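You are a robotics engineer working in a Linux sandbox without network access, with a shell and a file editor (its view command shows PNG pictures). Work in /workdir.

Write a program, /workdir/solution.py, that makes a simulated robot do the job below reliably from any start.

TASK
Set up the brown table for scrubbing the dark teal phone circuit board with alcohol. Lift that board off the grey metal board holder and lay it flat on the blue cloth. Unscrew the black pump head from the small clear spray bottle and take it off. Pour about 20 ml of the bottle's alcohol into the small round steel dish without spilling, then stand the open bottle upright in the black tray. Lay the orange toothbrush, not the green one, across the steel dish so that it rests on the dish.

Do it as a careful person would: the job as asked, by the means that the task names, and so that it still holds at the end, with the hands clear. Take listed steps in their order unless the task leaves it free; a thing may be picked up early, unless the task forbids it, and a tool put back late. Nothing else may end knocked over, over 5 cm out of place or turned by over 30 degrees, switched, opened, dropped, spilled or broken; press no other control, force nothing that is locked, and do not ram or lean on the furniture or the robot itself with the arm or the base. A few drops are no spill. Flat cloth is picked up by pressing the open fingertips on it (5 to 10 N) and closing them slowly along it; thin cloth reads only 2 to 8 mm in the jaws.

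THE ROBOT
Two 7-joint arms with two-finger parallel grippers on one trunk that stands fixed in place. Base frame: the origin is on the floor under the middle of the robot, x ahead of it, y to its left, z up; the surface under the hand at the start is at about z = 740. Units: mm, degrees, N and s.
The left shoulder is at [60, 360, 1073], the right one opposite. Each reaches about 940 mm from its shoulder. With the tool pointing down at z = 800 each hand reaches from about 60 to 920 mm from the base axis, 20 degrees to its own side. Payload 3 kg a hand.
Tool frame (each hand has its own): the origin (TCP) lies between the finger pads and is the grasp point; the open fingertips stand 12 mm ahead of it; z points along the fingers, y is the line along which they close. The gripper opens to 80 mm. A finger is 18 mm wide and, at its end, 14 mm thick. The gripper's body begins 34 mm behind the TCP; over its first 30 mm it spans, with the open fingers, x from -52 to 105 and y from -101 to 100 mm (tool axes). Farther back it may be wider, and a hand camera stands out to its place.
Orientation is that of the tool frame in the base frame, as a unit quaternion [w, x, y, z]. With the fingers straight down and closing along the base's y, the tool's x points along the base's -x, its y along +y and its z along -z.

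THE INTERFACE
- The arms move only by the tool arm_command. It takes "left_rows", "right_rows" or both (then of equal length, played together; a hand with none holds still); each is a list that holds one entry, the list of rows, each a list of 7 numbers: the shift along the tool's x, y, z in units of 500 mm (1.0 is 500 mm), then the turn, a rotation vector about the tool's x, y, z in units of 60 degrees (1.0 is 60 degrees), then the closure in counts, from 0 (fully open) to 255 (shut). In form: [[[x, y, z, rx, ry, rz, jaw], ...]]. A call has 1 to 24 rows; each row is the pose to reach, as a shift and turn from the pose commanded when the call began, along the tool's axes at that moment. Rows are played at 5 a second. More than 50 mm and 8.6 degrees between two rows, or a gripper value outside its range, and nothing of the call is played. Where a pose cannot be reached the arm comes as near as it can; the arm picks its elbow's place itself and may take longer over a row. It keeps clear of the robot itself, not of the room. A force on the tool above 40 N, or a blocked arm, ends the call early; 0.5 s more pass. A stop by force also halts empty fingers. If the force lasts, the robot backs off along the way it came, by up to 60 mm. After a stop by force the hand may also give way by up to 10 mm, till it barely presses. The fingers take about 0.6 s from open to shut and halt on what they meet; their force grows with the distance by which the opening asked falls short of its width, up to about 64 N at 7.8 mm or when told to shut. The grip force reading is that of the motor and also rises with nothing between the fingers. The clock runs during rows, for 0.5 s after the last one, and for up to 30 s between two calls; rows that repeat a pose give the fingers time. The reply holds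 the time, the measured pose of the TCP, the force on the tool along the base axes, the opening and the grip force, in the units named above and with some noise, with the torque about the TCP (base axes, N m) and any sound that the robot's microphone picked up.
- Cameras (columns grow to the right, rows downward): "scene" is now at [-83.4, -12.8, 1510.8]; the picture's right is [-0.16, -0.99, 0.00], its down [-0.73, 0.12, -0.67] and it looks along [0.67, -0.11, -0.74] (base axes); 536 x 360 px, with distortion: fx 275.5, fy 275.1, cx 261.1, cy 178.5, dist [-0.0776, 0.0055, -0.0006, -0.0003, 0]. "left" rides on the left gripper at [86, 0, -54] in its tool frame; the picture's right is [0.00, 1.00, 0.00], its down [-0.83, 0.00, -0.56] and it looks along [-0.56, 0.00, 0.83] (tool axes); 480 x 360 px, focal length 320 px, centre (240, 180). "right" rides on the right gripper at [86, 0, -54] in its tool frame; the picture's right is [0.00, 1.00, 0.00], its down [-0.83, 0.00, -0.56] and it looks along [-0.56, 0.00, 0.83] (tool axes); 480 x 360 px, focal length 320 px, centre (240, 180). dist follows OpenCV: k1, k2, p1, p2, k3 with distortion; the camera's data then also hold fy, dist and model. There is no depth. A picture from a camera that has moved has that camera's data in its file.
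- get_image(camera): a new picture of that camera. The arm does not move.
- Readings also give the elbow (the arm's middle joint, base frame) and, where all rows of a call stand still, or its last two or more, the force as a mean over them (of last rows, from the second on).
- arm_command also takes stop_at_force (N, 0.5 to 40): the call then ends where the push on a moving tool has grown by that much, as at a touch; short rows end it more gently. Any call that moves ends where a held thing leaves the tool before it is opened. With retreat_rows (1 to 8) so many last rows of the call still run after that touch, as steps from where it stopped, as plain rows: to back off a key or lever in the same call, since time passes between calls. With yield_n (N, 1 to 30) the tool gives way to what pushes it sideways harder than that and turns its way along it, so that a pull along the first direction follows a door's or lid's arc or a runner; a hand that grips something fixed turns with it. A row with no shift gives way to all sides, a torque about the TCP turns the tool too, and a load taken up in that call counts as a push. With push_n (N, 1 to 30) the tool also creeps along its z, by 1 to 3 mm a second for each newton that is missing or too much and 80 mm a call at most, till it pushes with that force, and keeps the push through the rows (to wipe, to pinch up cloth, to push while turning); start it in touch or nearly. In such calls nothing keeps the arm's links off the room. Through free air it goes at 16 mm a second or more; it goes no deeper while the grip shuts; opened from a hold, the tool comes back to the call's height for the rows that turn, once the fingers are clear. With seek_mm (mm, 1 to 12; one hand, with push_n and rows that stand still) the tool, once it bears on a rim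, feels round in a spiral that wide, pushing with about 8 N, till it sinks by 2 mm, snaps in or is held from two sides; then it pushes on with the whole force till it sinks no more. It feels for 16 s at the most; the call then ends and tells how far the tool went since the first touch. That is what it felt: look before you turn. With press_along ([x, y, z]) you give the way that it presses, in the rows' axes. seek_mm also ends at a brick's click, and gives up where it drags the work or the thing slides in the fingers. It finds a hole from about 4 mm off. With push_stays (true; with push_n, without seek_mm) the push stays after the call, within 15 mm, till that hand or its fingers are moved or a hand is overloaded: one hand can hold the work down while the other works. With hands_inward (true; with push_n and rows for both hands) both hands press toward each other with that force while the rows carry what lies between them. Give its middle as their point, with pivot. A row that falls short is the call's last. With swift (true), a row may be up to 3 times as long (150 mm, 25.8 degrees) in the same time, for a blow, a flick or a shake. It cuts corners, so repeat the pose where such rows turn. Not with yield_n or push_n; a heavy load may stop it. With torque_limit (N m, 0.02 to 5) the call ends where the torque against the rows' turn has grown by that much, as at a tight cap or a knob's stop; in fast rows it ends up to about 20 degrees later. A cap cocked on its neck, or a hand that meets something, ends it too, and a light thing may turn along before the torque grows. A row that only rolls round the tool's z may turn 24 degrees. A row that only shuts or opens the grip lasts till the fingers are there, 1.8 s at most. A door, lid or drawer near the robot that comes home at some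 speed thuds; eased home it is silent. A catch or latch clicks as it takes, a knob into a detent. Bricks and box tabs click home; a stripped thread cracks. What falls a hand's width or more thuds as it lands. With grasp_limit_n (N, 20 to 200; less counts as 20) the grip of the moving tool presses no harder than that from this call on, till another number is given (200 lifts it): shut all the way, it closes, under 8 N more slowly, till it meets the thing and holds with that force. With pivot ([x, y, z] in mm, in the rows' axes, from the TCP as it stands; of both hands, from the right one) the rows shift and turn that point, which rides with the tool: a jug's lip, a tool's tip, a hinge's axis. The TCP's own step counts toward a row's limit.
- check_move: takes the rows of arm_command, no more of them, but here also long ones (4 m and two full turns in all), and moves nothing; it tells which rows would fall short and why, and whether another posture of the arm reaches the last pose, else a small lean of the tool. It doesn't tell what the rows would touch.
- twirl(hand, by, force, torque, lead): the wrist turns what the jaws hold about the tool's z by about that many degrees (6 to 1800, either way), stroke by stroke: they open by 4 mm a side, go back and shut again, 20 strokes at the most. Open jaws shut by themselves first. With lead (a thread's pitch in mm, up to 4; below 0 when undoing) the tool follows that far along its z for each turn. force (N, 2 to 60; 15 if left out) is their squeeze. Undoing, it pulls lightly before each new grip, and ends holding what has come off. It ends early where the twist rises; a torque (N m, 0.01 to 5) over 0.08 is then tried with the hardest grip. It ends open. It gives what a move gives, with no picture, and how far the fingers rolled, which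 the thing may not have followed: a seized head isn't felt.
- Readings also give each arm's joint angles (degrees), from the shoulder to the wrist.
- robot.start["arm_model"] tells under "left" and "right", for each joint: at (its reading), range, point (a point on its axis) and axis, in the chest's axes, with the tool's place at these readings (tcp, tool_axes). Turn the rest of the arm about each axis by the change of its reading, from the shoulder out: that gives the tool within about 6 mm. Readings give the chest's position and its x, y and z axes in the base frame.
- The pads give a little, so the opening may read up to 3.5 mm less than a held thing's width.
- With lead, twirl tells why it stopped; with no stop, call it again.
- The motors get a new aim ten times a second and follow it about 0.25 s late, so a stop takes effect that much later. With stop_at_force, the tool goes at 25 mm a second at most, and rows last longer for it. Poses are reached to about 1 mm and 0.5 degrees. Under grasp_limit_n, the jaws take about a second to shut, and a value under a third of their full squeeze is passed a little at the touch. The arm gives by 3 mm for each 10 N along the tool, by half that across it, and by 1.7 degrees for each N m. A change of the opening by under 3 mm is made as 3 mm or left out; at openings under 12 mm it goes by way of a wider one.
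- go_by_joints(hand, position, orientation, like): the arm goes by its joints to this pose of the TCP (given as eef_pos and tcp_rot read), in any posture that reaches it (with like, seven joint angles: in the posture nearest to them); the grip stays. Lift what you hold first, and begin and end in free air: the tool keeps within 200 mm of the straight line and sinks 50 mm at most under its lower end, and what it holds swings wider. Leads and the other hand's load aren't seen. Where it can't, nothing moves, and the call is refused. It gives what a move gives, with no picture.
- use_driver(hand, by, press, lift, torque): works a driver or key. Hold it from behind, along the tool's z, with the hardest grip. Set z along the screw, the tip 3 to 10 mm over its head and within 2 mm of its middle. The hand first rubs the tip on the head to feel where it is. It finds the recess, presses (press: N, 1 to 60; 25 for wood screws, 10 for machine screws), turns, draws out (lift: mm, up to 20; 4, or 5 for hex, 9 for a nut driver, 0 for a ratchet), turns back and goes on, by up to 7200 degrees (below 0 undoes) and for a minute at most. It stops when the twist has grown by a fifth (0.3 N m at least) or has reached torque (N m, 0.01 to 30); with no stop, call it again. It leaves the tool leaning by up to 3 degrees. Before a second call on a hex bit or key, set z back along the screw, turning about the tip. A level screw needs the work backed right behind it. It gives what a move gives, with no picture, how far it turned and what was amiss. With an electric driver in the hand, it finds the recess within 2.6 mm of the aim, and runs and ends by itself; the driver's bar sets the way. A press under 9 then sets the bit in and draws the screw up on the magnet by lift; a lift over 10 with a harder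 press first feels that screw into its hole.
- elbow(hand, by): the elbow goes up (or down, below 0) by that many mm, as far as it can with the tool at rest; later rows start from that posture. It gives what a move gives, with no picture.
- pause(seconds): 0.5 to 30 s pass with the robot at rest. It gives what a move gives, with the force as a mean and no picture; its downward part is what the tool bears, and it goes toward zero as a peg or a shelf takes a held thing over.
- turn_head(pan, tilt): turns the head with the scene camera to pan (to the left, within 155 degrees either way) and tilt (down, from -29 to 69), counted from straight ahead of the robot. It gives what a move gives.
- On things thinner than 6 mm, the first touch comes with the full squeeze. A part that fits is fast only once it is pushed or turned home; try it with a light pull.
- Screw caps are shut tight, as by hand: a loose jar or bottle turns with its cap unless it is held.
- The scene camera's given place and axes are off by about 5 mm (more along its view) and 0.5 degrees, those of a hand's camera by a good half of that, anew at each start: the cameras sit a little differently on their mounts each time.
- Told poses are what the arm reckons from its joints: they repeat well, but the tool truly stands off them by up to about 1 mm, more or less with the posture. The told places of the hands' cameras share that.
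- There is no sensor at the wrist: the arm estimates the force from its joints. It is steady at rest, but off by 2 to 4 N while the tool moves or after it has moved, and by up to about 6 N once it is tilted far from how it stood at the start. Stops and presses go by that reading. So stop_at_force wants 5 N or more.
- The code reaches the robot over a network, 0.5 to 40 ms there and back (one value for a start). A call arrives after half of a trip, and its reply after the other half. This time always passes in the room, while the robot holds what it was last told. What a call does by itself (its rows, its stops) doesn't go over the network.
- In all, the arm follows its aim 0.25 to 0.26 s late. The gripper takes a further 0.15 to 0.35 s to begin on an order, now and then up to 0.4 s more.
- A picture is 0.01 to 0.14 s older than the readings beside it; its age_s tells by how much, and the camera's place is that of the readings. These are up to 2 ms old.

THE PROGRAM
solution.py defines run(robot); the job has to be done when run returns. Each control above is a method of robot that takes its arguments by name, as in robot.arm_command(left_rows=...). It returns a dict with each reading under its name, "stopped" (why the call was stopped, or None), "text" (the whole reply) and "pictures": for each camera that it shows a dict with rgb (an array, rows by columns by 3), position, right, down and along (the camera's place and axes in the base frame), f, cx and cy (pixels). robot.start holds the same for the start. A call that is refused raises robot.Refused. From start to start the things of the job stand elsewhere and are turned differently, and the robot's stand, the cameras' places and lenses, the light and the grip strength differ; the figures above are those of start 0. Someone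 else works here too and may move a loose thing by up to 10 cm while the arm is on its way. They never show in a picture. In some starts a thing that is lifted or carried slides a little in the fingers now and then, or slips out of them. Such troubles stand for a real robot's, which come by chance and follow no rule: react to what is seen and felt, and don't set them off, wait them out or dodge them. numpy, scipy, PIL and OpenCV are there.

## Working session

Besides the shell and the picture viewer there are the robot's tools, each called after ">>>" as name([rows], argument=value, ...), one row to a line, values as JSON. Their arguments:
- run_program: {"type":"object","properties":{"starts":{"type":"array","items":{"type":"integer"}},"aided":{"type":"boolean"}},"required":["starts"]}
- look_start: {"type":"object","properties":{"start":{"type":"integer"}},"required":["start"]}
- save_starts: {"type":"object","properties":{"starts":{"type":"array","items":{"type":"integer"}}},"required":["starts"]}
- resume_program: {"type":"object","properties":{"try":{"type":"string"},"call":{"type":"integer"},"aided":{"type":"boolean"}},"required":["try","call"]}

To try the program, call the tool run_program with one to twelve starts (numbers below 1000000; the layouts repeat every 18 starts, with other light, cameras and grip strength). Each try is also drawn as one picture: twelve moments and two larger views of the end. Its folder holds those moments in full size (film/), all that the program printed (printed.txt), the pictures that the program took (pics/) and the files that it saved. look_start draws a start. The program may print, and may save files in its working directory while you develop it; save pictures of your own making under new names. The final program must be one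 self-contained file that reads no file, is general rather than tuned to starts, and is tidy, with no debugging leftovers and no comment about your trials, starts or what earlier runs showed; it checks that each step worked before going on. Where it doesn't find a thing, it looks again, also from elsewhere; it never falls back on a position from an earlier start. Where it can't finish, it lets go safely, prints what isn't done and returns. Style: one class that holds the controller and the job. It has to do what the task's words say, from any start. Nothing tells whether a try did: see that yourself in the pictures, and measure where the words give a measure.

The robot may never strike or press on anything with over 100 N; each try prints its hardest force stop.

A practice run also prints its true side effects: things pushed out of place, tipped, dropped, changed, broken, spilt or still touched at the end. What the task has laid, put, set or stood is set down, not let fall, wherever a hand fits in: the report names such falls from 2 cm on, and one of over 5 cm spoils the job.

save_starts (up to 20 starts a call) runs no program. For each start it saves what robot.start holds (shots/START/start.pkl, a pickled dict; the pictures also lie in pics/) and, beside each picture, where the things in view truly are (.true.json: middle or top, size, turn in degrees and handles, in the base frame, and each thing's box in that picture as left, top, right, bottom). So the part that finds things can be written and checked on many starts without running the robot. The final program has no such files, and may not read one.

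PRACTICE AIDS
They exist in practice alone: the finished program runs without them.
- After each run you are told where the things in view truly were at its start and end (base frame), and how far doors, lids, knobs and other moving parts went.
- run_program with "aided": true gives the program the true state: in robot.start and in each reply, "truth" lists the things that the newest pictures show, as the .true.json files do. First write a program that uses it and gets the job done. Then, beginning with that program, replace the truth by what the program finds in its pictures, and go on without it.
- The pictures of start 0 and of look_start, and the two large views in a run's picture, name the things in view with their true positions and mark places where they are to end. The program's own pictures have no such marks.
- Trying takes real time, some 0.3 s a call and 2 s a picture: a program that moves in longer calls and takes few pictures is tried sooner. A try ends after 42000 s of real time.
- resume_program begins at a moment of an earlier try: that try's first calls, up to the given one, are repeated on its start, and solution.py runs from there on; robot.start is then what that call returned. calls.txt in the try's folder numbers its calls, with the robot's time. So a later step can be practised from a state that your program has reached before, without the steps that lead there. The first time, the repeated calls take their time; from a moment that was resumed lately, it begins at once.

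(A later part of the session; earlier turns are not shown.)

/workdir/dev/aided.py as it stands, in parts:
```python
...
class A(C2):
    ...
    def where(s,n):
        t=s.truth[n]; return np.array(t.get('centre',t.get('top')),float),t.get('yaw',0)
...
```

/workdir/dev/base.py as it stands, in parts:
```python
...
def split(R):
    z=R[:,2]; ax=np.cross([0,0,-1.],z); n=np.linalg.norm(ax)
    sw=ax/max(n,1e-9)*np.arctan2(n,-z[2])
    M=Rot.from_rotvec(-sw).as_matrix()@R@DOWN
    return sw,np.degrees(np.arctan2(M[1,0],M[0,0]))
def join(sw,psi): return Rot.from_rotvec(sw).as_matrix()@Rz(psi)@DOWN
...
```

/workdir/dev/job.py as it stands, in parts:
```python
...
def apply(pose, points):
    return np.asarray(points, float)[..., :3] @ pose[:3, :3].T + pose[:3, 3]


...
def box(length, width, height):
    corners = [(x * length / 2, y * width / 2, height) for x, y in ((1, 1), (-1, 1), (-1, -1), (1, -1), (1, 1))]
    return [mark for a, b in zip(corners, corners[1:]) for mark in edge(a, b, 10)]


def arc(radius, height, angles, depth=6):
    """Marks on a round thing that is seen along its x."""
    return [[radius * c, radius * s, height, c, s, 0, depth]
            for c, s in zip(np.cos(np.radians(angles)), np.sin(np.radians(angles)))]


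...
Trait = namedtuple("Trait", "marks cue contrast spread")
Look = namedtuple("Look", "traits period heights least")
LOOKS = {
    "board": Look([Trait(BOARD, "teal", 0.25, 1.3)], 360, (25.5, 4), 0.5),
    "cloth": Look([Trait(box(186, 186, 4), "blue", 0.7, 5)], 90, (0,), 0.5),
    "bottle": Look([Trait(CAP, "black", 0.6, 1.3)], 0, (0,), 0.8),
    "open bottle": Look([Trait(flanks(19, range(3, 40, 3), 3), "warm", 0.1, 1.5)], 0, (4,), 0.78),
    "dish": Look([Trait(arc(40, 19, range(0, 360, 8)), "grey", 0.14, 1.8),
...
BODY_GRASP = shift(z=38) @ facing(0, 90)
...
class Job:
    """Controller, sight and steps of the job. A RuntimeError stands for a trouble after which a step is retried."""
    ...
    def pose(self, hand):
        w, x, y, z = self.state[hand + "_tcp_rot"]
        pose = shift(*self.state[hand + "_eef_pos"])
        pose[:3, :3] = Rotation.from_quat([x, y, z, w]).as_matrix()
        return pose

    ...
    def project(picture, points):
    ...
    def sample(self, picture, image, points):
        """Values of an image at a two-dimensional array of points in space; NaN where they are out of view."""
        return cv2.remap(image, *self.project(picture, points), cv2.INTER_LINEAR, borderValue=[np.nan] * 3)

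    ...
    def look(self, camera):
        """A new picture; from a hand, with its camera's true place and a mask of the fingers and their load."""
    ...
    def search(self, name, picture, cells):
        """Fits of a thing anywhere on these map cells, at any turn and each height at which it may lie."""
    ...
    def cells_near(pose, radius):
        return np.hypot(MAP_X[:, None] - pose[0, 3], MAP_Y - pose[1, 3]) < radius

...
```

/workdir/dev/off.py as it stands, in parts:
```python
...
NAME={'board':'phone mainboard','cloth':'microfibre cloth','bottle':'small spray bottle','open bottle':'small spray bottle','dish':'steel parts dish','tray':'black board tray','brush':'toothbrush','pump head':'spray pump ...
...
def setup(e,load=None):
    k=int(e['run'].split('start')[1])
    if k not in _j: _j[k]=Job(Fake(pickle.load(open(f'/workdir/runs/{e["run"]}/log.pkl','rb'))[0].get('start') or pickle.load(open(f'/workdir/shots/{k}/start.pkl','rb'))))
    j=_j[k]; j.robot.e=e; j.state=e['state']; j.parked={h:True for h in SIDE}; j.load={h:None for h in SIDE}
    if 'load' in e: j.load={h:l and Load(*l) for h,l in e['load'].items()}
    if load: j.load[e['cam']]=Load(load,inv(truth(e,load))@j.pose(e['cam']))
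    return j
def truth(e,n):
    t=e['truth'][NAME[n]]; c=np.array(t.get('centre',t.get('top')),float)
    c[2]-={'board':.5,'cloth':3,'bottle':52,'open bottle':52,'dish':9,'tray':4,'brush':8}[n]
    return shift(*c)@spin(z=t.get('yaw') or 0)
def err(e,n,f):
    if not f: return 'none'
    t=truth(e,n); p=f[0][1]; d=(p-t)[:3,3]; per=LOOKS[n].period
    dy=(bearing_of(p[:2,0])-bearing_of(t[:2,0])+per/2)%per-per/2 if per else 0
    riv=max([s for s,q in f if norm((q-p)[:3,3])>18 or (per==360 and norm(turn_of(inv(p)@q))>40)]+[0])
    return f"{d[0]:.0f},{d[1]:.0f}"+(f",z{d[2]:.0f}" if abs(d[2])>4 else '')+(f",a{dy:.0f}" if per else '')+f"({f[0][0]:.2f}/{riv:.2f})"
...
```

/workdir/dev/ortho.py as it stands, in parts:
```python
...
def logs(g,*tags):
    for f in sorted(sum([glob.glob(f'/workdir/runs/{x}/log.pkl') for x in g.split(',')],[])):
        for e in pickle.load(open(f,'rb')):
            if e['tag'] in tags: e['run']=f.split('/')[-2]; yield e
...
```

>>> run_program(starts=[9,12,15,16,17], aided=true)

```text
start 9: the program ran to its end; ended at 417 s after 262 calls; force stops 0; side effects: spilled 19 ml or g; screw dish was pushed out of place; screw dish is still touched; something was spilt; picture: runs/027_start9/film.png
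truly, at the start (base frame, mm): phone mainboard middle [521.0, 246.0, 766.0], turned -90.0 degrees; microfibre cloth middle [703.0, -2.0, 743.0], its own corners [[605.0, 91.0, 743.0], [609.0, -95.0, 743.0], [795.0, -92.0, 743.0], [791.0, 93.0, 743.0]], 100% lying open; small spray bottle middle [500.0, -104.0, 792.0], turned -90.0 degrees; steel parts dish middle [427.0, 0.0, 749.0], turned -36.0 degrees; black board tray top [511.0, -405.0, 744.0], turned 35.0 degrees; toothbrush middle [333.0, -344.0, 748.0], turned 75.0 degrees; spray button middle [500.0, -104.0, 865.0], slid to -0.0 (shut 0.0, open 4.0); spray pump head middle [500.0, -104.0, 800.0], turned -90.0 degrees; cleaner lid middle [759.0, -490.0, 856.0], turned to -0.0 degrees (shut 0.0, open 105.0); right holder jaw middle [521.0, 217.0, 757.0], slid to 0.0 (shut -4.0, open 16.0); chip clamp lever middle [469.0, 229.0, 757.0], turned to 0.0 degrees (shut 0.0, open 80.0); circuit board holder middle [501.0, 246.0, 752.0], turned -90.0 degrees; board tray middle [511.0, -405.0, 747.0], turned 35.0 degrees; left holder jaw middle [521.0, 275.0, 757.0], slid to 0.0 (shut -4.0, open 16.0); ultrasonic cleaner middle [760.0, -490.0, 796.0], turned -90.0 degrees; chip clamp slider middle [473.0, 291.0, 757.0], slid to 0.0 (shut 0.0, open 20.0)
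truly, at the end (base frame, mm): phone mainboard middle [712.0, -3.0, 747.0], turned 28.0 degrees; microfibre cloth middle [703.0, -3.0, 743.0], its own corners [[605.0, 91.0, 743.0], [611.0, -94.0, 743.0], [795.0, -93.0, 743.0], [788.0, 91.0, 743.0]], 100% lying open; small spray bottle middle [514.0, -403.0, 796.0], turned -103.0 degrees; steel parts dish middle [379.0, -490.0, 1072.0], turned -107.0 degrees; black board tray top [512.0, -405.0, 744.0], turned 35.0 degrees; toothbrush middle [353.0, -486.0, 1074.0], turned 3.0 degrees; board tray middle [512.0, -405.0, 747.0], turned 35.0 degrees; holder screw knob middle [521.0, 289.0, 751.0], turned to 0.0 degrees (shut -480.0, open 1920.0); cleaner lid middle [759.0, -490.0, 856.0], turned to -0.0 degrees (shut 0.0, open 105.0); circuit board holder middle [501.0, 246.0, 752.0], turned -90.0 degrees
truly, parts that move: spray button slides from 0 (shut) to 4 (open) mm: -0 at the start, -0 to -0 on the way, -0 at the end; cleaner lid turns from 0 (shut) to 105 (open) degrees: -0 at the start, -0 to -0 on the way, -0 at the end; right holder jaw slides from -4 (shut) to 16 (open) mm: 0 at the start, 0 to 0 on the way, 0 at the end; chip clamp lever turns from 0 (shut) to 80 (open) degrees: 0 at the start, 0 to 0 on the way, 0 at the end; left holder jaw slides from -4 (shut) to 16 (open) mm: 0 at the start, 0 to 0 on the way, 0 at the end; chip clamp slider slides from 0 (shut) to 20 (open) mm: 0 at the start, 0 to 0 on the way, 0 at the end; cleaner start button slides from 0 (shut) to 2 (open) mm: -0 at the start, -0 to -0 on the way, -0 at the end; holder screw knob turns from -480 (shut) to 1920 (open) degrees: 0 at the start, 0 to 0 on the way, 0 at the end
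 0.51 at [ 378 -140  740] err [-128, 141, -199]
[340] MOVED dish [0, 220, -1]
[340] MOVED brush [3, 218, -2]
[340]   brush #38 REJ 0.46 at [376  32 740] err [-133, 96, -197]
[343] MOVED dish [0, 220, 0]
[343] MOVED brush [2, 216, -2]
[343]   brush #39 REJ 0.54 at [565 178 740] err [55, 25, -195]
[347] MOVED dish [-18, 116, -25]
[347] MOVED brush [-26, 107, -34]
[347]   brush #40 ok 0.63 at [447 315 740] err [-38, 56, -161]
[350] MOVED dish [-16, -38, 24]
[350] MOVED brush [-17, -38, 31]
[350]   brush #41 REJ 0.54 at [422 269 740] err [-46, 48, -192]
[358] MOVED dish [192, -756, 1]
[358] MOVED brush [193, -756, 1]
[358]   brush #42 REJ 0.57 at [ 631 -514  740] err [-30, 20, -193]
[361] MOVED dish [0, 220, 0]
[361] MOVED brush [-1, 220, 0]
[361]   brush #43 REJ 0.53 at [ 630 -294  740] err [-29, 19, -193]
[364] MOVED dish [-1, 221, -1]
[364] MOVED brush [0, 221, -1]
[364]   brush #44 REJ 0.52 at [631 -72 740] err [-29, 21, -192]
[368] MOVED dish [1, 219, 0]
[368] MOVED brush [0, 219, 0]
[368]   brush #45 REJ 0.45 at [580 278 740] err [-80, 153, -192]
[372] MOVED dish [-60, 95, -50]
[372] MOVED brush [-73, 99, -64]
[372]   brush #46 REJ 0.56 at [638 440 740] err [52, 216, -128]
[382] MOVED dish [214, -753, 49]
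[382] MOVED brush [214, -755, 62]
[382]   brush #47 ok 0.60 at [ 826 -322  740] err [25, 208, -190]
[384] MOVED dish [-4, 118, 0]
[384] MOVED brush [-4, 118, 0]
[384]   brush #48 ok 0.61 at [ 822 -208  740] err [26, 204, -190]
[387] MOVED dish [5, 101, 0]
[387] MOVED brush [5, 101, 0]
[387]   brush #49 ok 0.63 at [ 843 -150  740] err [42, 160, -190]
[390] MOVED dish [13, 70, 1]
[390] MOVED brush [13, 71, 1]
[390]   brush #50 REJ 0.59 at [854 -80 740] err [40, 159, -191]
[392] MOVED dish [-45, 169, 0]
[392] MOVED brush [-56, 177, 0]
[392]   brush #51 REJ 0.55 at [707   7 740] err [-51, 70, -191]
[396] MOVED dish [-64, 157, -50]
[396] MOVED brush [-62, 159, -64]
[396]   brush #52 REJ 0.48 at [765 161 740] err [68, 65, -127]
Trouble: the brush was not found.
[402] MOVED dish [-338, -599, 187]
[402] MOVED brush [-344, -581, 201]
[407] MOVED dish [-18, 504, -122]
[407] MOVED brush [-18, 504, -122]
[407]   brush #54 REJ 0.47 at [350  15 740] err [15, -4, -206]
[412] MOVED dish [235, 76, -16]
[412] MOVED brush [235, 75, -17]
[412]   brush #55 ok 0.66 at [663  94 740] err [94, 0, -189]
Done; about 21 ml are in the dish.
# t 416.8 levels 43.0 22.0 tips [95.5] least {'boar': 0.77, 'clot': 0.75, 'bott': 0.84, 'dish': 0.86, 'tray': 0.68, 'open': 0.92, 'brus': 0.6}

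start 12: the program ran to its end; ended at 319 s after 183 calls; force stops 0; side effects: none; picture: runs/027_start12/film.png
truly, at the start (base frame, mm): phone mainboard middle [621.0, 295.0, 766.0], turned -90.0 degrees; microfibre cloth middle [803.0, 48.0, 743.0], its own corners [[705.0, 141.0, 743.0], [709.0, -45.0, 743.0], [895.0, -42.0, 743.0], [891.0, 143.0, 743.0]], 100% lying open; small spray bottle middle [600.0, -55.0, 792.0], turned -90.0 degrees; steel parts dish middle [457.0, -22.0, 749.0], turned 136.0 degrees; black board tray top [907.0, -223.0, 744.0], turned -82.0 degrees; toothbrush middle [661.0, -187.0, 748.0], turned -21.0 degrees; chip clamp lever middle [569.0, 278.0, 757.0], turned to 0.0 degrees (shut 0.0, open 80.0); right holder jaw middle [621.0, 266.0, 757.0], slid to 0.0 (shut -4.0, open 16.0); circuit board holder middle [601.0, 295.0, 752.0], turned -90.0 degrees; chip clamp slider middle [573.0, 340.0, 757.0], slid to 0.0 (shut 0.0, open 20.0); left holder jaw middle [621.0, 324.0, 757.0], slid to 0.0 (shut -4.0, open 16.0); holder screw knob middle [621.0, 338.0, 751.0], turned to 0.0 degrees (shut -480.0, open 1920.0); spray pump head middle [600.0, -55.0, 800.0], turned -90.0 degrees; flat precision screwdriver middle [856.0, 194.0, 746.0], turned 14.0 degrees; cleaner lid middle [859.0, -440.0, 856.0], turned to -0.0 degrees (shut 0.0, open 105.0); cross precision screwdriver middle [871.0, 240.0, 746.0], turned -6.0 degrees
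truly, at the end (base frame, mm): phone mainboard middle [809.0, 33.0, 747.0], turned -30.0 degrees; microfibre cloth middle [803.0, 49.0, 743.0], its own corners [[706.0, 140.0, 743.0], [709.0, -45.0, 743.0], [891.0, -40.0, 743.0], [892.0, 144.0, 743.0]], 100% lying open; small spray bottle middle [885.0, -196.0, 796.0], turned -128.0 degrees; steel parts dish middle [457.0, -23.0, 749.0], turned 136.0 degrees; black board tray top [907.0, -223.0, 744.0], turned -82.0 degrees; toothbrush middle [462.0, -33.0, 761.0], turned -75.0 degrees; spray button middle [520.0, -300.0, 753.0], slid to -0.0 (shut 0.0, open 4.0); spray pump head middle [585.0, -299.0, 753.0], turned -90.0 degrees; holder screw knob middle [621.0, 338.0, 751.0], turned to 0.0 degrees (shut -480.0, open 1920.0); left holder jaw middle [621.0, 324.0, 757.0], slid to 0.0 (shut -4.0, open 16.0)
truly, parts that move: chip clamp lever turns from 0 (shut) to 80 (open) degrees: 0 at the start, 0 to 0 on the way, 0 at the end; right holder jaw slides from -4 (shut) to 16 (open) mm: 0 at the start, 0 to 0 on the way, -0 at the end; chip clamp slider slides from 0 (shut) to 20 (open) mm: 0 at the start, 0 to 0 on the way, 0 at the end; left holder jaw slides from -4 (shut) to 16 (open) mm: 0 at the start, 0 to 0 on the way, 0 at the end; holder screw knob turns from -480 (shut) to 1920 (open) degrees: 0 at the start, 0 to 0 on the way, 0 at the end; cleaner lid turns from 0 (shut) to 105 (open) degrees: -0 at the start, -0 to -0 on the way, -0 at the end; cleaner start button slides from 0 (shut) to 2 (open) mm: -0 at the start, -0 to -0 on the way, -0 at the end; spray button slides from 0 (shut) to 4 (open) mm: -0 at the start, -0 to -0 on the way, -0 at the end
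Done; about 20 ml are in the dish.
# t 319.1 levels 53.5 33.125 tips [91.3] least {'boar': 0.83, 'clot': 0.83, 'bott': 0.86, 'dish': 0.87, 'tray': 0.72, 'open': 0.93, 'brus': 0.65}

start 15: the program ran to its end; ended at 218 s after 122 calls; force stops 0; side effects: spray bottle tipped; spray bottle is still touched; something was spilt; picture: runs/027_start15/film.png
truly, at the start (base frame, mm): phone mainboard middle [571.0, 266.0, 766.0], turned -90.0 degrees; microfibre cloth middle [753.0, -2.0, 743.0], its own corners [[655.0, 91.0, 743.0], [659.0, -95.0, 743.0], [845.0, -92.0, 743.0], [841.0, 94.0, 743.0]], 100% lying open; small spray bottle middle [550.0, -84.0, 792.0], turned -90.0 degrees; steel parts dish middle [597.0, 16.0, 749.0], turned -3.0 degrees; black board tray top [572.0, -404.0, 744.0], turned 72.0 degrees; toothbrush middle [415.0, -344.0, 748.0], turned 103.0 degrees; right holder jaw middle [571.0, 237.0, 757.0], slid to 0.0 (shut -4.0, open 16.0); chip clamp lever middle [519.0, 249.0, 757.0], turned to 0.0 degrees (shut 0.0, open 80.0); circuit board holder middle [551.0, 266.0, 752.0], turned -90.0 degrees; left holder jaw middle [571.0, 295.0, 757.0], slid to 0.0 (shut -4.0, open 16.0); chip clamp slider middle [523.0, 312.0, 757.0], slid to 0.0 (shut 0.0, open 20.0); holder screw knob middle [571.0, 309.0, 751.0], turned to 0.0 degrees (shut -480.0, open 1920.0); spray pump head middle [550.0, -84.0, 800.0], turned -90.0 degrees; board tray middle [572.0, -404.0, 747.0], turned 72.0 degrees; flat precision screwdriver middle [806.0, 144.0, 746.0], turned 14.0 degrees; cross precision screwdriver middle [821.0, 190.0, 746.0], turned -6.0 degrees
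truly, at the end (base frame, mm): phone mainboard middle [754.0, -4.0, 747.0], turned -62.0 degrees; microfibre cloth middle [753.0, -2.0, 743.0], its own corners [[655.0, 90.0, 743.0], [659.0, -95.0, 743.0], [845.0, -92.0, 743.0], [841.0, 93.0, 743.0]], 100% lying open; small spray bottle middle [540.0, 5.0, 889.0], turned -59.0 degrees; black board tray top [572.0, -404.0, 744.0], turned 72.0 degrees; toothbrush middle [415.0, -344.0, 748.0], turned 103.0 degrees; spray pump head middle [563.0, -157.0, 753.0], turned -90.0 degrees; spray button middle [498.0, -157.0, 753.0], slid to -0.0 (shut 0.0, open 4.0); right holder jaw middle [571.0, 237.0, 757.0], slid to -0.0 (shut -4.0, open 16.0); circuit board holder middle [551.0, 266.0, 752.0], turned -90.0 degrees; left holder jaw middle [571.0, 295.0, 757.0], slid to -0.0 (shut -4.0, open 16.0); holder screw knob middle [571.0, 309.0, 751.0], turned to -0.0 degrees (shut -480.0, open 1920.0); board tray middle [572.0, -404.0, 747.0], turned 72.0 degrees
truly, parts that move: right holder jaw slides from -4 (shut) to 16 (open) mm: 0 at the start, 0 to 0 on the way, -0 at the end; chip clamp lever turns from 0 (shut) to 80 (open) degrees: 0 at the start, 0 to 0 on the way, 0 at the end; left holder jaw slides from -4 (shut) to 16 (open) mm: 0 at the start, 0 to 0 on the way, -0 at the end; chip clamp slider slides from 0 (shut) to 20 (open) mm: 0 at the start, 0 to 0 on the way, 0 at the end; holder screw knob turns from -480 (shut) to 1920 (open) degrees: 0 at the start, 0 to 0 on the way, -0 at the end; cleaner lid turns from 0 (shut) to 105 (open) degrees: -0 at the start, -0 to -0 on the way, -0 at the end; cleaner start button slides from 0 (shut) to 2 (open) mm: -0 at the start, -0 to -0 on the way, -0 at the end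; spray button slides from 0 (shut) to 4 (open) mm: -0 at the start, -0 to -0 on the way, -0 at the end
[203]   slide 38.0 -> 33.0 true 38.7
Trouble: the left hand fell short: out of reach.
Trouble: the left hand fell short: out of reach.
Trouble: the left hand fell short: out of reach.
Trouble: the left hand fell short: out of reach.
Trouble: the left hand fell short: out of reach.
Trouble: the left hand fell short: out of reach.
Trouble: the left hand fell short: out of reach.
Trouble: the left hand fell short: out of reach.
Trouble: the left hand fell short: out of reach.
Not done: pouring the alcohol; standing the bottle in the tray; laying the toothbrush across the dish.
# t 217.9 levels 46.25 None tips [82.2] least {'boar': 0.77, 'clot': 0.78, 'bott': 0.97, 'dish': 0.68}

start 16: the program ran to its end; ended at 332 s after 184 calls; force stops 0; side effects: none; picture: runs/027_start16/film.png
truly, at the start (base frame, mm): phone mainboard middle [583.0, 250.0, 766.0], turned -90.0 degrees; microfibre cloth middle [803.0, -52.0, 743.0], its own corners [[705.0, 41.0, 743.0], [709.0, -145.0, 743.0], [895.0, -142.0, 743.0], [891.0, 43.0, 743.0]], 100% lying open; small spray bottle middle [562.0, -100.0, 792.0], turned -90.0 degrees; steel parts dish middle [543.0, 105.0, 749.0], turned 89.0 degrees; black board tray top [790.0, -279.0, 744.0], turned 29.0 degrees; toothbrush middle [541.0, -410.0, 748.0], turned 70.0 degrees; spray button middle [562.0, -100.0, 865.0], slid to -0.0 (shut 0.0, open 4.0); spray pump head middle [562.0, -100.0, 800.0], turned -90.0 degrees; right holder jaw middle [583.0, 221.0, 757.0], slid to 0.0 (shut -4.0, open 16.0); chip clamp lever middle [531.0, 233.0, 757.0], turned to 0.0 degrees (shut 0.0, open 80.0);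 circuit board holder middle [563.0, 250.0, 752.0], turned -90.0 degrees; left holder jaw middle [583.0, 279.0, 757.0], slid to 0.0 (shut -4.0, open 16.0); chip clamp slider middle [535.0, 295.0, 757.0], slid to 0.0 (shut 0.0, open 20.0); holder screw knob middle [583.0, 293.0, 751.0], turned to 0.0 degrees (shut -480.0, open 1920.0); flat precision screwdriver middle [856.0, 94.0, 746.0], turned 14.0 degrees; cross precision screwdriver middle [871.0, 140.0, 746.0], turned -6.0 degrees
truly, at the end (base frame, mm): phone mainboard middle [781.0, -39.0, 747.0], turned -59.0 degrees; microfibre cloth middle [802.0, -52.0, 743.0], its own corners [[706.0, 39.0, 744.0], [708.0, -144.0, 743.0], [893.0, -141.0, 743.0], [892.0, 43.0, 743.0]], 100% lying open; small spray bottle middle [795.0, -273.0, 796.0], turned -108.0 degrees; steel parts dish middle [542.0, 106.0, 749.0], turned 90.0 degrees; black board tray top [790.0, -279.0, 744.0], turned 29.0 degrees; toothbrush middle [535.0, 114.0, 761.0], turned 135.0 degrees; holder screw knob middle [583.0, 293.0, 751.0], turned to 0.0 degrees (shut -480.0, open 1920.0); left holder jaw middle [583.0, 279.0, 757.0], slid to 0.0 (shut -4.0, open 16.0)
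truly, parts that move: spray button slides from 0 (shut) to 4 (open) mm: -0 at the start, -0 to -0 on the way, -0 at the end; right holder jaw slides from -4 (shut) to 16 (open) mm: 0 at the start, 0 to 0 on the way, -0 at the end; chip clamp lever turns from 0 (shut) to 80 (open) degrees: 0 at the start, 0 to 0 on the way, 0 at the end; left holder jaw slides from -4 (shut) to 16 (open) mm: 0 at the start, 0 to 0 on the way, 0 at the end; chip clamp slider slides from 0 (shut) to 20 (open) mm: 0 at the start, 0 to 0 on the way, 0 at the end; holder screw knob turns from -480 (shut) to 1920 (open) degrees: 0 at the start, 0 to 0 on the way, 0 at the end; cleaner lid turns from 0 (shut) to 105 (open) degrees: -0 at the start, -0 to -0 on the way, -0 at the end; cleaner start button slides from 0 (shut) to 2 (open) mm: -0 at the start, -0 to -0 on the way, -0 at the end
[208] inhand bottle left off [2, 0, -5] tilt 55
[210]   slide 38.0 -> 38.0 true 42.3
[230]   slide 38.0 -> 42.0 true 42.9
Done; about 20 ml are in the dish.
# t 331.7 levels 52.0 32.0 tips [91.7] least {'boar': 0.79, 'clot': 0.77, 'bott': 0.86, 'dish': 0.93, 'tray': 0.65, 'open': 0.99, 'brus': 0.85}

start 17: the program ran to its end; ended at 220 s after 121 calls; force stops 0; side effects: spray bottle tipped; spray bottle is still touched; picture: runs/027_start17/film.png
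truly, at the start (base frame, mm): phone mainboard middle [621.0, 253.0, 766.0], turned -90.0 degrees; microfibre cloth middle [803.0, -2.0, 743.0], its own corners [[705.0, 91.0, 743.0], [709.0, -95.0, 743.0], [895.0, -92.0, 743.0], [891.0, 93.0, 743.0]], 100% lying open; small spray bottle middle [600.0, -97.0, 792.0], turned -90.0 degrees; steel parts dish middle [616.0, -1.0, 749.0], turned -60.0 degrees; black board tray top [640.0, -360.0, 744.0], turned -150.0 degrees; toothbrush middle [528.0, -170.0, 748.0], turned 177.0 degrees; spray button middle [600.0, -97.0, 865.0], slid to -0.0 (shut 0.0, open 4.0); spray pump head middle [600.0, -97.0, 800.0], turned -90.0 degrees; chip clamp lever middle [569.0, 236.0, 757.0], turned to 0.0 degrees (shut 0.0, open 80.0); right holder jaw middle [621.0, 224.0, 757.0], slid to 0.0 (shut -4.0, open 16.0); board tray middle [640.0, -360.0, 747.0], turned -150.0 degrees; chip clamp slider middle [573.0, 298.0, 757.0], slid to 0.0 (shut 0.0, open 20.0); left holder jaw middle [621.0, 282.0, 757.0], slid to 0.0 (shut -4.0, open 16.0); circuit board holder middle [601.0, 253.0, 752.0], turned -90.0 degrees; holder screw knob middle [621.0, 296.0, 751.0], turned to 0.0 degrees (shut -480.0, open 1920.0); cleaner lid middle [859.0, -490.0, 856.0], turned to -0.0 degrees (shut 0.0, open 105.0)
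truly, at the end (base frame, mm): phone mainboard middle [805.0, -5.0, 747.0], turned -60.0 degrees; microfibre cloth middle [804.0, -2.0, 743.0], its own corners [[706.0, 90.0, 743.0], [709.0, -95.0, 743.0], [895.0, -92.0, 743.0], [892.0, 93.0, 743.0]], 100% lying open; small spray bottle middle [546.0, 2.0, 893.0], turned -57.0 degrees; black board tray top [640.0, -360.0, 744.0], turned -150.0 degrees; toothbrush middle [528.0, -170.0, 748.0], turned 177.0 degrees; right holder jaw middle [621.0, 224.0, 757.0], slid to 0.0 (shut -4.0, open 16.0); circuit board holder middle [601.0, 253.0, 752.0], turned -90.0 degrees; left holder jaw middle [621.0, 282.0, 757.0], slid to 0.0 (shut -4.0, open 16.0); spray button middle [700.0, -219.0, 753.0], slid to -0.0 (shut 0.0, open 4.0); holder screw knob middle [621.0, 296.0, 751.0], turned to 0.0 degrees (shut -480.0, open 1920.0); spray pump head middle [765.0, -219.0, 753.0], turned -90.0 degrees; board tray middle [640.0, -360.0, 747.0], turned -150.0 degrees
truly, parts that move: spray button slides from 0 (shut) to 4 (open) mm: -0 at the start, -0 to -0 on the way, -0 at the end; chip clamp lever turns from 0 (shut) to 80 (open) degrees: 0 at the start, 0 to 0 on the way, 0 at the end; right holder jaw slides from -4 (shut) to 16 (open) mm: 0 at the start, 0 to 0 on the way, 0 at the end; chip clamp slider slides from 0 (shut) to 20 (open) mm: 0 at the start, 0 to 0 on the way, 0 at the end; left holder jaw slides from -4 (shut) to 16 (open) mm: 0 at the start, 0 to 0 on the way, 0 at the end; holder screw knob turns from -480 (shut) to 1920 (open) degrees: 0 at the start, 0 to 0 on the way, 0 at the end; cleaner lid turns from 0 (shut) to 105 (open) degrees: -0 at the start, -0 to -0 on the way, -0 at the end
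[204]   slide 38.0 -> 32.25 true 37.3
Trouble: the left hand fell short: out of reach.
Trouble: the left hand fell short: out of reach.
Trouble: the left hand fell short: out of reach.
Trouble: the left hand fell short: out of reach.
Trouble: the left hand fell short: out of reach.
Trouble: the left hand fell short: out of reach.
Trouble: the left hand fell short: out of reach.
Trouble: the left hand fell short: out of reach.
Trouble: the left hand fell short: out of reach.
Not done: pouring the alcohol; standing the bottle in the tray; laying the toothbrush across the dish.
# t 219.6 levels 59.25 None tips [80.1] least {'boar': 0.74, 'clot': 0.82, 'bott': 0.91, 'dish': 0.78}
```

```bash
cd /workdir && for k in 15 17; do sed -n '/^\[19[3-9]\]/,$p' runs/027_start$k/trace.txt | grep -v "^\[21[2-9]" | cut -c1-120 | head -17; echo; done; grep -n -B12 -A7 -m1 "r set_down" <(sed -n '/approach:brush/,$p' runs/027_start9/trace.txt) | cut -c1-120; grep -h "  slide" runs/027*/trace.txt | cut -c8- | tr '\n' ';'; cat > /tmp/a.py <<'E'
exec(open('/workdir/dev/off.py').read())
ims=[]
for e in logs('027_start15,027_start17,027_start12','measure_slide:'):
    if e['state']['left_eef_pos'][2]>820: continue
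    j=setup(e); p=j.look('left'); im=p['rgb'].copy(); B=j.pose('left')@inv(BODY_GRASP)
    u,v=j.project(p,apply(B,np.array(arc(18,2,range(-90,91,15)))))
    for a,b in zip(u,v): cv2.circle(im,(int(a),int(b)),1,(255,0,0),-1)
    ims.append(im[110:330,90:390])
e=list(logs('027_start9','locate:brush'))[1]; ims.append(cv2.resize(e['pic']['rgb'],(300,220)))
cv2.imwrite('/tmp/o.png',np.hstack(ims)[...,::-1])
E
python3 /tmp/a.py
```

```text
[193]     l rise [539 230 932] e0.5/0.2 j[   1    6    4  134   45   52 -127] g36.2 
[194]     l travel [615 195 932] e1.0/0.3 j[   3   17    5  118   43   53 -121] g36.2 
[195]     l travel [615 195 932] e1.0/0.3 j[   2   17    5  118   43   53 -121] g36.2 
[195] look 15 left locate:dish L[616 195 933] R[ 390 -489 1099]
[195]   dish #15 ok 0.93 at [597  14 740] err [0, -1, 0]
[200]     l tip_bottle [516  95 855] e0.9/0.5 j[  25   19    9  129  128    3 -138] g35.8 
[200] look 16 left tip_bottle: L[516  95 854] R[ 389 -489 1099]
[200]   dish #16 ok 0.91 at [595  15 740] err [-2, 0, 0]
[201]     l tip_bottle [529  81 816] e1.2/0.6 j[  18   28   20  122  116   -4 -128] g35.8 
[203]     l tip_bottle [529  81 788] e0.3/0.1 j[  -2   45   44  113  110  -25 -134] g35.8 
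[203] look 17 scene has_moved:dish L[529  82 788] R[ 389 -489 1099]
[203]   dish #17 ok 0.68 at [586  35 740] err [-10, 20, 0]
[203] look 18 left measure_slide: L[529  82 788] R[ 389 -489 1099]
[203]   slide 38.0 -> 33.0 true 38.7
[204]     l tip_bottle [526  85 775] e0.4/0.1 j[   0   44   41  115  107  -23 -130] g35.8 
[206]     l pour [525  85 777] e9.4/12.0 j[  20   48   14   93  163  -33 -182] g35.8 
[207]     l pour [526  85 775] e0.5/0.2 j[  16   40   16  105  163  -16 -182] g35.8 

[193]     l tip_bottle [538 230 914] e0.4/0.4 j[   1    8    5  134   46   50 -128] g36.3 
[194]     l rise [538 230 932] e0.6/0.0 j[   1    6    4  134   45   52 -126] g36.3 
[196]     l travel [638 171 932] e0.9/0.2 j[   6   21    4  112   42   54 -117] g36.3 
[196]     l travel [638 171 932] e1.2/0.3 j[   6   21    4  113   43   53 -118] g36.3 
[196] look 15 left locate:dish L[638 170 932] R[ 390 -490 1100]
[196]   dish #15 ok 0.96 at [616   1 740] err [0, 3, 0]
[201]     l tip_bottle [534  82 855] e0.8/0.6 j[  23   21   12  126  122    2 -133] g36.3 
[201] look 16 left tip_bottle: L[534  82 855] R[ 390 -490 1100]
[201]   dish #16 ok 0.98 at [614   2 740] err [-2, 3, 0]
[203]     l tip_bottle [548  68 816] e1.0/0.7 j[  14   32   25  119  107   -8 -121] g36.3 
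[204]     l tip_bottle [548  68 788] e1.4/0.5 j[  -2   50   46  105  113  -30 -141] g36.3 
[204] look 17 scene has_moved:dish L[547  68 790] R[ 390 -490 1100]
[204]   dish #17 ok 0.78 at [606   6 740] err [-9, 7, 0]
[204] look 18 left measure_slide: L[547  68 790] R[ 390 -490 1100]
[204]   slide 38.0 -> 32.25 true 37.3
[205]     l tip_bottle [544  72 774] e0.7/0.3 j[   1   48   40  107  114  -25 -139] g36.3 
[207]     l pour [543  73 771] e6.6/8.7 j[  20   50   14   89  163  -32 -183] g36.3 

5-[295]   brush #30 ok 0.98 at [ 333 -341  740] err [0, 2, 0]
6-[296]     r travel [ 335 -335  769] e0.6/0.5 j[ -9  10  12 164 -62  23  -9] g33.9 
7-[297]     r lower [ 335 -335  755] e0.5/0.2 j[ -8  15  11 162 -66  24  -5] g33.9 
8-[301]     r pick [ 334 -335  779] e0.5/0.2 j[ -9   8  14 165 -57  25 -14] g12.3 
9-[304]     r rise [ 334 -334  968] e0.6/0.2 j[  2 -36  13 168 -11  58 -55] g12.3 
10-[307]     r travel [335  48 968] e1.1/0.2 j[ 20  11  39 120 -12  71  -8] g12.3 
11-[308]     r travel [335  48 968] e0.6/0.2 j[ 20  11  39 120 -12  71  -8] g12.3 
12-[308] look 31 right locate:dish L[ 390  489 1100] R[335  47 968]
13-[308]   dish #31 ok 0.86 at [426   2 740] err [0, 3, 0]
14-[309]     r travel [430  19 968] e0.6/0.1 j[ 14  12  34 118 -14  64 -17] g12.3 
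15-[311]     r travel [430  19 799] e0.4/0.1 j[ 18  33  28 119 -30  48  -6] g12.3 
16-[314]     r lower [430  19 769] e1.2/0.2 j[ 20  36  26 118 -32  46  -4] g12.0 
17:[318]     r set_down [434  33 828] e1.1/0.0 j[ 18  31  29 117 -27  52  -7] g26.9 
18-[320]     r rise [434  34 976] e0.2/0.0 j[ 14  15  35 114 -15  67 -16] g26.9 
19-[321]     r travel [414 -41 976] e0.8/0.2 j[  7  -5  34 139   4  45 -36] g26.9 
20-[322]     r travel [414 -41 976] e0.5/0.3 j[  7  -5  34 138   3  45 -35] g26.9 
21-[322] MOVED dish [-16, -54, 203]
22-[322] look 32 right locate:brush L[ 390  490 1100] R[414 -41 976]
23-[322]   brush #32 REJ 0.47 at [385 -45 740] err [-27, 4, -218]
24-[326]     r travel [ 372 -385  976] e1.7/0.4 j[   0  -35   -5  167   -4   48 -136] g26.9 
slide 38.0 -> 38.0 true 39.7; slide 38.0 -> 38.0 true 39.7; slide 38.0 -> 38.0 true 39.5; slide 38.0 -> 38.0 true 39.3;slide 38.0 -> 38.0 true 38.5; slide 38.0 -> 38.0 true 38.5; slide 38.0 -> 33.0 true 38.7;slide 38.0 -> 38.0 true 39.3; slide 38.0 -> 38.0 true 39.1; slide 38.0 -> 38.0 true 42.3; slide 38.0 -> 42.0 true 42.9;slide 38.0 -> 38.0 true 38.2; slide 38.0 -> 38.0 true 37.6; slide 38.0 -> 32.25 true 37.3;slide 38.0 -> 38.0 true 39.9; slide 38.0 -> 38.0 true 39.8; slide 38.0 -> 38.0 true 39.6; slide 38.0 -> 38.0 true 39.3; slide 38.0 -> 38.0 true 39.9;
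```

View /tmp/o.png

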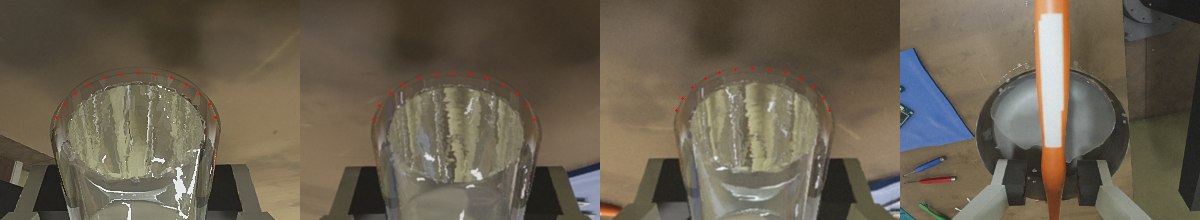

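```bash
cd /workdir && cat > /tmp/a.py <<'E'
__name__='x'
exec(open('/workdir/dev/t6.py').read())
sl=np.arange(-8,28,.25)
def edges(j,p,B,h=.4,q=25):
    image=np.log(cv2.GaussianBlur(np.float32(p['rgb']),(0,0),.8)+10)
    o,i=(j.sample(p,image,apply(B,[arc(r,2-z,range(-90,91,3)) for z in sl])) for r in (18+h,18-h))
    return np.percentile(norm(cv2.blur(o-i,(7,1)),axis=2),q,axis=1)
for run,j,p,B,d in S:
    if run<'027' or (B@BODY_GRASP)[2,3]>820: continue
    s=edges(j,p,B); x=sl+d[2]
    print(run,np.round(d,1),' '.join('%d'%(1000*s[abs(x-k)<=.5].max()) for k in range(-6,12)))
for th in (.3,.4,.5,.6):
    r=[]
    for run,j,p,B,d in S:
        s=edges(j,p,B); fl=np.median(s); t=s-fl; last=sl[np.nonzero(t>th*t.max())[0][-1]]
        k=(s*(sl>last-2)).argmax(); r.append((sl[k]+d[2],(B@BODY_GRASP)[2,3]<820))
    r=np.array(r); print(th,len(r),np.round(np.percentile(r[:,0],[0,5,50,95,100]),1),np.round(r[r[:,1]>0,0],1))
ims=[]
for e in logs('027_start9,027_start12,027_start16','locate:tray','approach:tray'):
    j=setup(e); p=j.look('right'); im=p['rgb'].copy(); im[p['hidden']>0]//=2; ims.append(cv2.resize(im,(320,240))); print(e['run'],err(e,'tray',j.search('tray',p,j.cells_near(truth(e,'tray'),150))),end=' ')
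cv2.imwrite('/tmp/o.png',np.vstack([np.hstack(ims[0:6:2]),np.hstack(ims[1:6:2])])[...,::-1])
E
python3 /tmp/a.py
```

```text
027_start12 [-0.4  0.2 -1.5] 62 46 36 8 75 38 55 50 7 8 8 8 11 10 14 19 17 11
027_start15 [ 0.4  1.3 -0.7] 159 120 53 16 49 28 49 22 11 9 9 8 4 5 6 6 5 9
027_start16 [ 1.5  0.1 -4.3] 31 139 40 20 45 79 15 51 5 4 4 3 5 5 6 4 4 4
027_start17 [1.  0.2 0.7] 31 72 52 44 14 57 23 53 28 9 14 12 9 7 11 7 5 4
027_start9 [ 0.4 -0.1 -1.3] 26 94 47 37 24 67 33 29 34 10 9 15 10 18 14 13 18 11
0.3 63 [-5.7 -1.6  0.2  2.3 16.7] [ 1.6  1.1  0.9 -1.2 -1.8  0.8  1.1 -0.  -5.7  0.9  1.2 -1. ]
0.4 63 [-5.7 -1.8 -0.   1.4 11.9] [ 1.6  1.1  0.9 -1.2 -1.8  0.8  1.1 -0.  -5.7 -1.3  1.2 -1. ]
0.5 63 [-5.7 -1.9 -0.3  1.2  2.4] [ 1.6  1.1  0.9 -1.2 -1.8 -3.9  1.1 -0.  -5.7 -1.3  1.2 -1. ]
0.6 63 [-5.7 -3.8 -0.3  1.2  2.4] [ 1.6  1.1  0.9 -1.2 -1.8 -3.9  1.1 -0.  -5.7 -5.1  1.2 -1. ]
027_start12 -4,-3,a-0(0.72/0.61) 027_start12 3,3,a0(0.49/0.37) 027_start16 6,5,a1(0.65/0.47) 027_start16 3,5,a-1(0.58/0.42) 027_start9 1,1,a0(0.68/0.54) 027_start9 1,4,a-0(0.64/0.45) 
```

View /tmp/o.png

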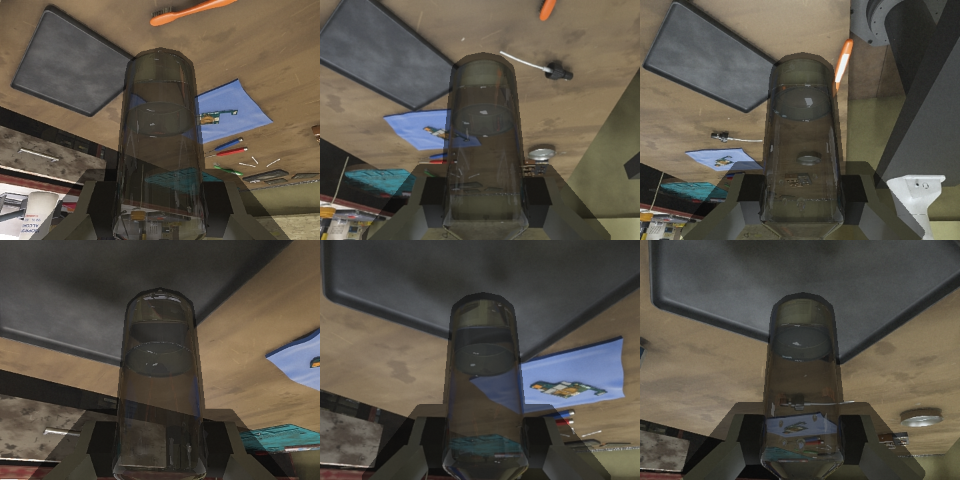

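```bash
cd /workdir && cat > /tmp/a.py <<'E'
__name__='x'
exec(open('/workdir/dev/t6.py').read())
from scipy.ndimage import maximum_filter1d as MF
sl=np.arange(-8,34,.25)
def edges(j,p,B,h=.4,q=25):
    image=np.log(cv2.GaussianBlur(np.float32(p['rgb']),(0,0),.8)+10)
    o,i=(j.sample(p,image,apply(B,[arc(r,2-z,range(-90,91,3)) for z in sl])) for r in (18+h,18-h))
    return np.percentile(norm(cv2.blur(o-i,(7,1)),axis=2),q,axis=1)
E=[(edges(j,p,B),d,(B@BODY_GRASP)[2,3]<820) for run,j,p,B,d in S]
for gap,w in ((8,24),(10,24),(12,24),(12,32)):
  for eps in (.003,.01,.02):
    r=[]
    for s,d,low in E:
        n=len(s)-gap-w; out=np.array([s[k+gap:k+gap+w].max() for k in range(n)])
        t=s[:n]/(out+eps); k=t.argmax(); x=sl[:n]+d[2]
        r.append((x[k],low,t[abs(x)<3].max(),t[abs(x)>4].max()/t[abs(x)<3].max()))
    r=np.array(r); print(gap,w,eps,np.round(np.percentile(r[:,0],[0,5,50,95,100]),1),np.round(r[r[:,1]>0,0],1),'peak',r[:,2].min().round(2),'riv',np.round(np.percentile(r[:,3],[90,100]),2))
E
python3 /tmp/a.py; cat > /tmp/b.py <<'E'
exec(open('/workdir/dev/off.py').read())
old=Job.cue
def cue(picture,colour):
    if colour=='slate' and colour not in picture:
        r,g,b=cv2.split(np.log(cv2.GaussianBlur(np.float32(picture["rgb"]),(0,0),0.7)+10))
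        picture[colour]=np.where(picture['hidden']>0,np.float32('nan'),W*-np.abs(b-r-0.1)-g)
    return old(picture,colour)
Job.cue=staticmethod(cue)
T=list(logs('020*,025_start7,025_start13,027*','locate:tray')); H=list(logs('020*,025*,027*','survey:'))[::4]
N=list(logs('020*,025*,027*','locate:cloth','locate:board'))[::3]
for name,W,c in (('black',0,.5),('black',0,.3),('slate',1.2,.5),('slate',2,.6),('slate',1.2,.35)):
    LOOKS['tray']=Look([Trait(box(150,190,10),name,c,3)],180,(0,),.6); out=[]
    for G in (T,H):
        r=[]
        for e in G:
            if NAME['tray'] not in e['truth']: continue
            j=setup(e); p=j.look(e['cam']); t=truth(e,'tray'); f=j.search('tray',p,j.cells_near(t,150)); r.append((f[0][0],norm((f[0][1]-t)[:2,3])))
        r=np.array(r); out.append((len(r),r[:,0].min().round(2),np.median(r[:,0]).round(2),r[:,1].max().round()))
    n=[]
    for e in N:
        j=setup(e); p=j.look(e['cam']); f=j.search('tray',p,j.cells_near(truth(e,e['tag'][7:]),100)); n.append(f[0][0])
    print(name,W,c,[tuple(map(float,o)) for o in out],'neg',np.round(sorted(n)[-3:],2))
E
python3 /tmp/b.py
```

```text
8 24 0.003 [-1.9 -1.1  0.3  4.5 14.5] [ 1.6  1.4  0.9 -1.2 -0.3  2.6  1.1 -0.   0.3  0.9  1.2 -1. ] peak 1.7 riv [0.86 1.25]
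8 24 0.01 [-5.7 -1.2  0.3  1.4  2.6] [ 1.6  1.1  0.9 -1.2 -0.3  2.6  1.1 -0.  -5.7  0.9  1.2 -1. ] peak 1.4 riv [0.74 1.17]
8 24 0.02 [-5.7 -1.8  0.2  1.2  2.4] [ 1.6  1.1  0.9 -1.2 -1.5 -3.9  1.1 -0.  -5.7  0.9  1.2 -1. ] peak 1.15 riv [0.7  1.46]
10 24 0.003 [-2.4 -1.8 -0.3  2.3 11.5] [ 1.6  1.1  0.9 -1.2 -1.8  2.6  1.1 -0.   0.1 -1.1  1.2 -1. ] peak 1.83 riv [0.81 1.35]
10 24 0.01 [-5.7 -1.8 -0.3  1.5  4.3] [ 1.6  1.1  0.9 -1.2 -1.8  2.6  1.1 -0.  -5.7 -1.1  1.2 -1. ] peak 1.54 riv [0.67 1.07]
10 24 0.02 [-5.7 -2.3 -0.4  1.2  2.4] [ 1.6  1.1 -0.9 -1.2 -1.8 -3.9  1.1 -0.  -5.7 -1.1  1.2 -1. ] peak 1.25 riv [0.61 1.38]
12 24 0.003 [-2.4 -1.8 -0.4  2.3 11.5] [ 1.6  1.1  0.9 -0.7 -1.8  2.6  1.1 -1.8  0.1 -1.1 -0.8 -1. ] peak 2.06 riv [0.75 1.28]
12 24 0.01 [-5.7 -1.8 -0.5  1.5  3.8] [ 1.6  1.1 -0.9 -1.2 -1.8  2.6  1.1 -1.8 -5.7 -1.3 -0.8 -1. ] peak 1.72 riv [0.67 1.07]
12 24 0.02 [-5.7 -1.9 -0.5  1.1  2.4] [ 1.6  1.1 -0.9 -1.2 -1.8 -3.9  1.1 -1.8 -5.7 -1.3 -0.8 -1. ] peak 1.28 riv [0.61 1.38]
12 32 0.003 [-2.4 -1.8 -0.4  2.3 11.5] [ 1.6  1.1 -0.9 -0.7 -1.8  2.6  1.1 -1.8  0.1 -1.3 -0.8 -1. ] peak 2.06 riv [0.77 1.28]
12 32 0.01 [-5.7 -1.8 -0.5  1.5  3.8] [ 1.6  1.1 -0.9 -1.2 -1.8  2.6  1.1 -1.8 -5.7 -1.3 -0.8 -1. ] peak 1.72 riv [0.65 1.07]
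12 32 0.02 [-5.7 -1.9 -0.5  1.1  2.4] [ 1.6  1.1 -0.9 -1.2 -1.8 -3.9  1.1 -1.8 -5.7 -1.3 -0.8 -1. ] peak 1.28 riv [0.6  1.38]
black 0 0.5 [(9.0, 0.65, 0.74, 8.0), (11.0, 0.66, 0.86, 23.0)] neg [0.4  0.43 0.49]
black 0 0.3 [(9.0, 0.72, 0.82, 9.0), (11.0, 0.8, 0.97, 23.0)] neg [0.51 0.51 0.6 ]
slate 1.2 0.5 [(9.0, 0.71, 0.78, 9.0), (11.0, 0.85, 0.93, 23.0)] neg [0.52 0.52 0.6 ]
slate 2 0.6 [(9.0, 0.73, 0.81, 9.0), (11.0, 0.91, 0.95, 23.0)] neg [0.54 0.54 0.62]
slate 1.2 0.35 [(9.0, 0.76, 0.86, 9.0), (11.0, 0.93, 0.98, 23.0)] neg [0.58 0.6  0.72]
```

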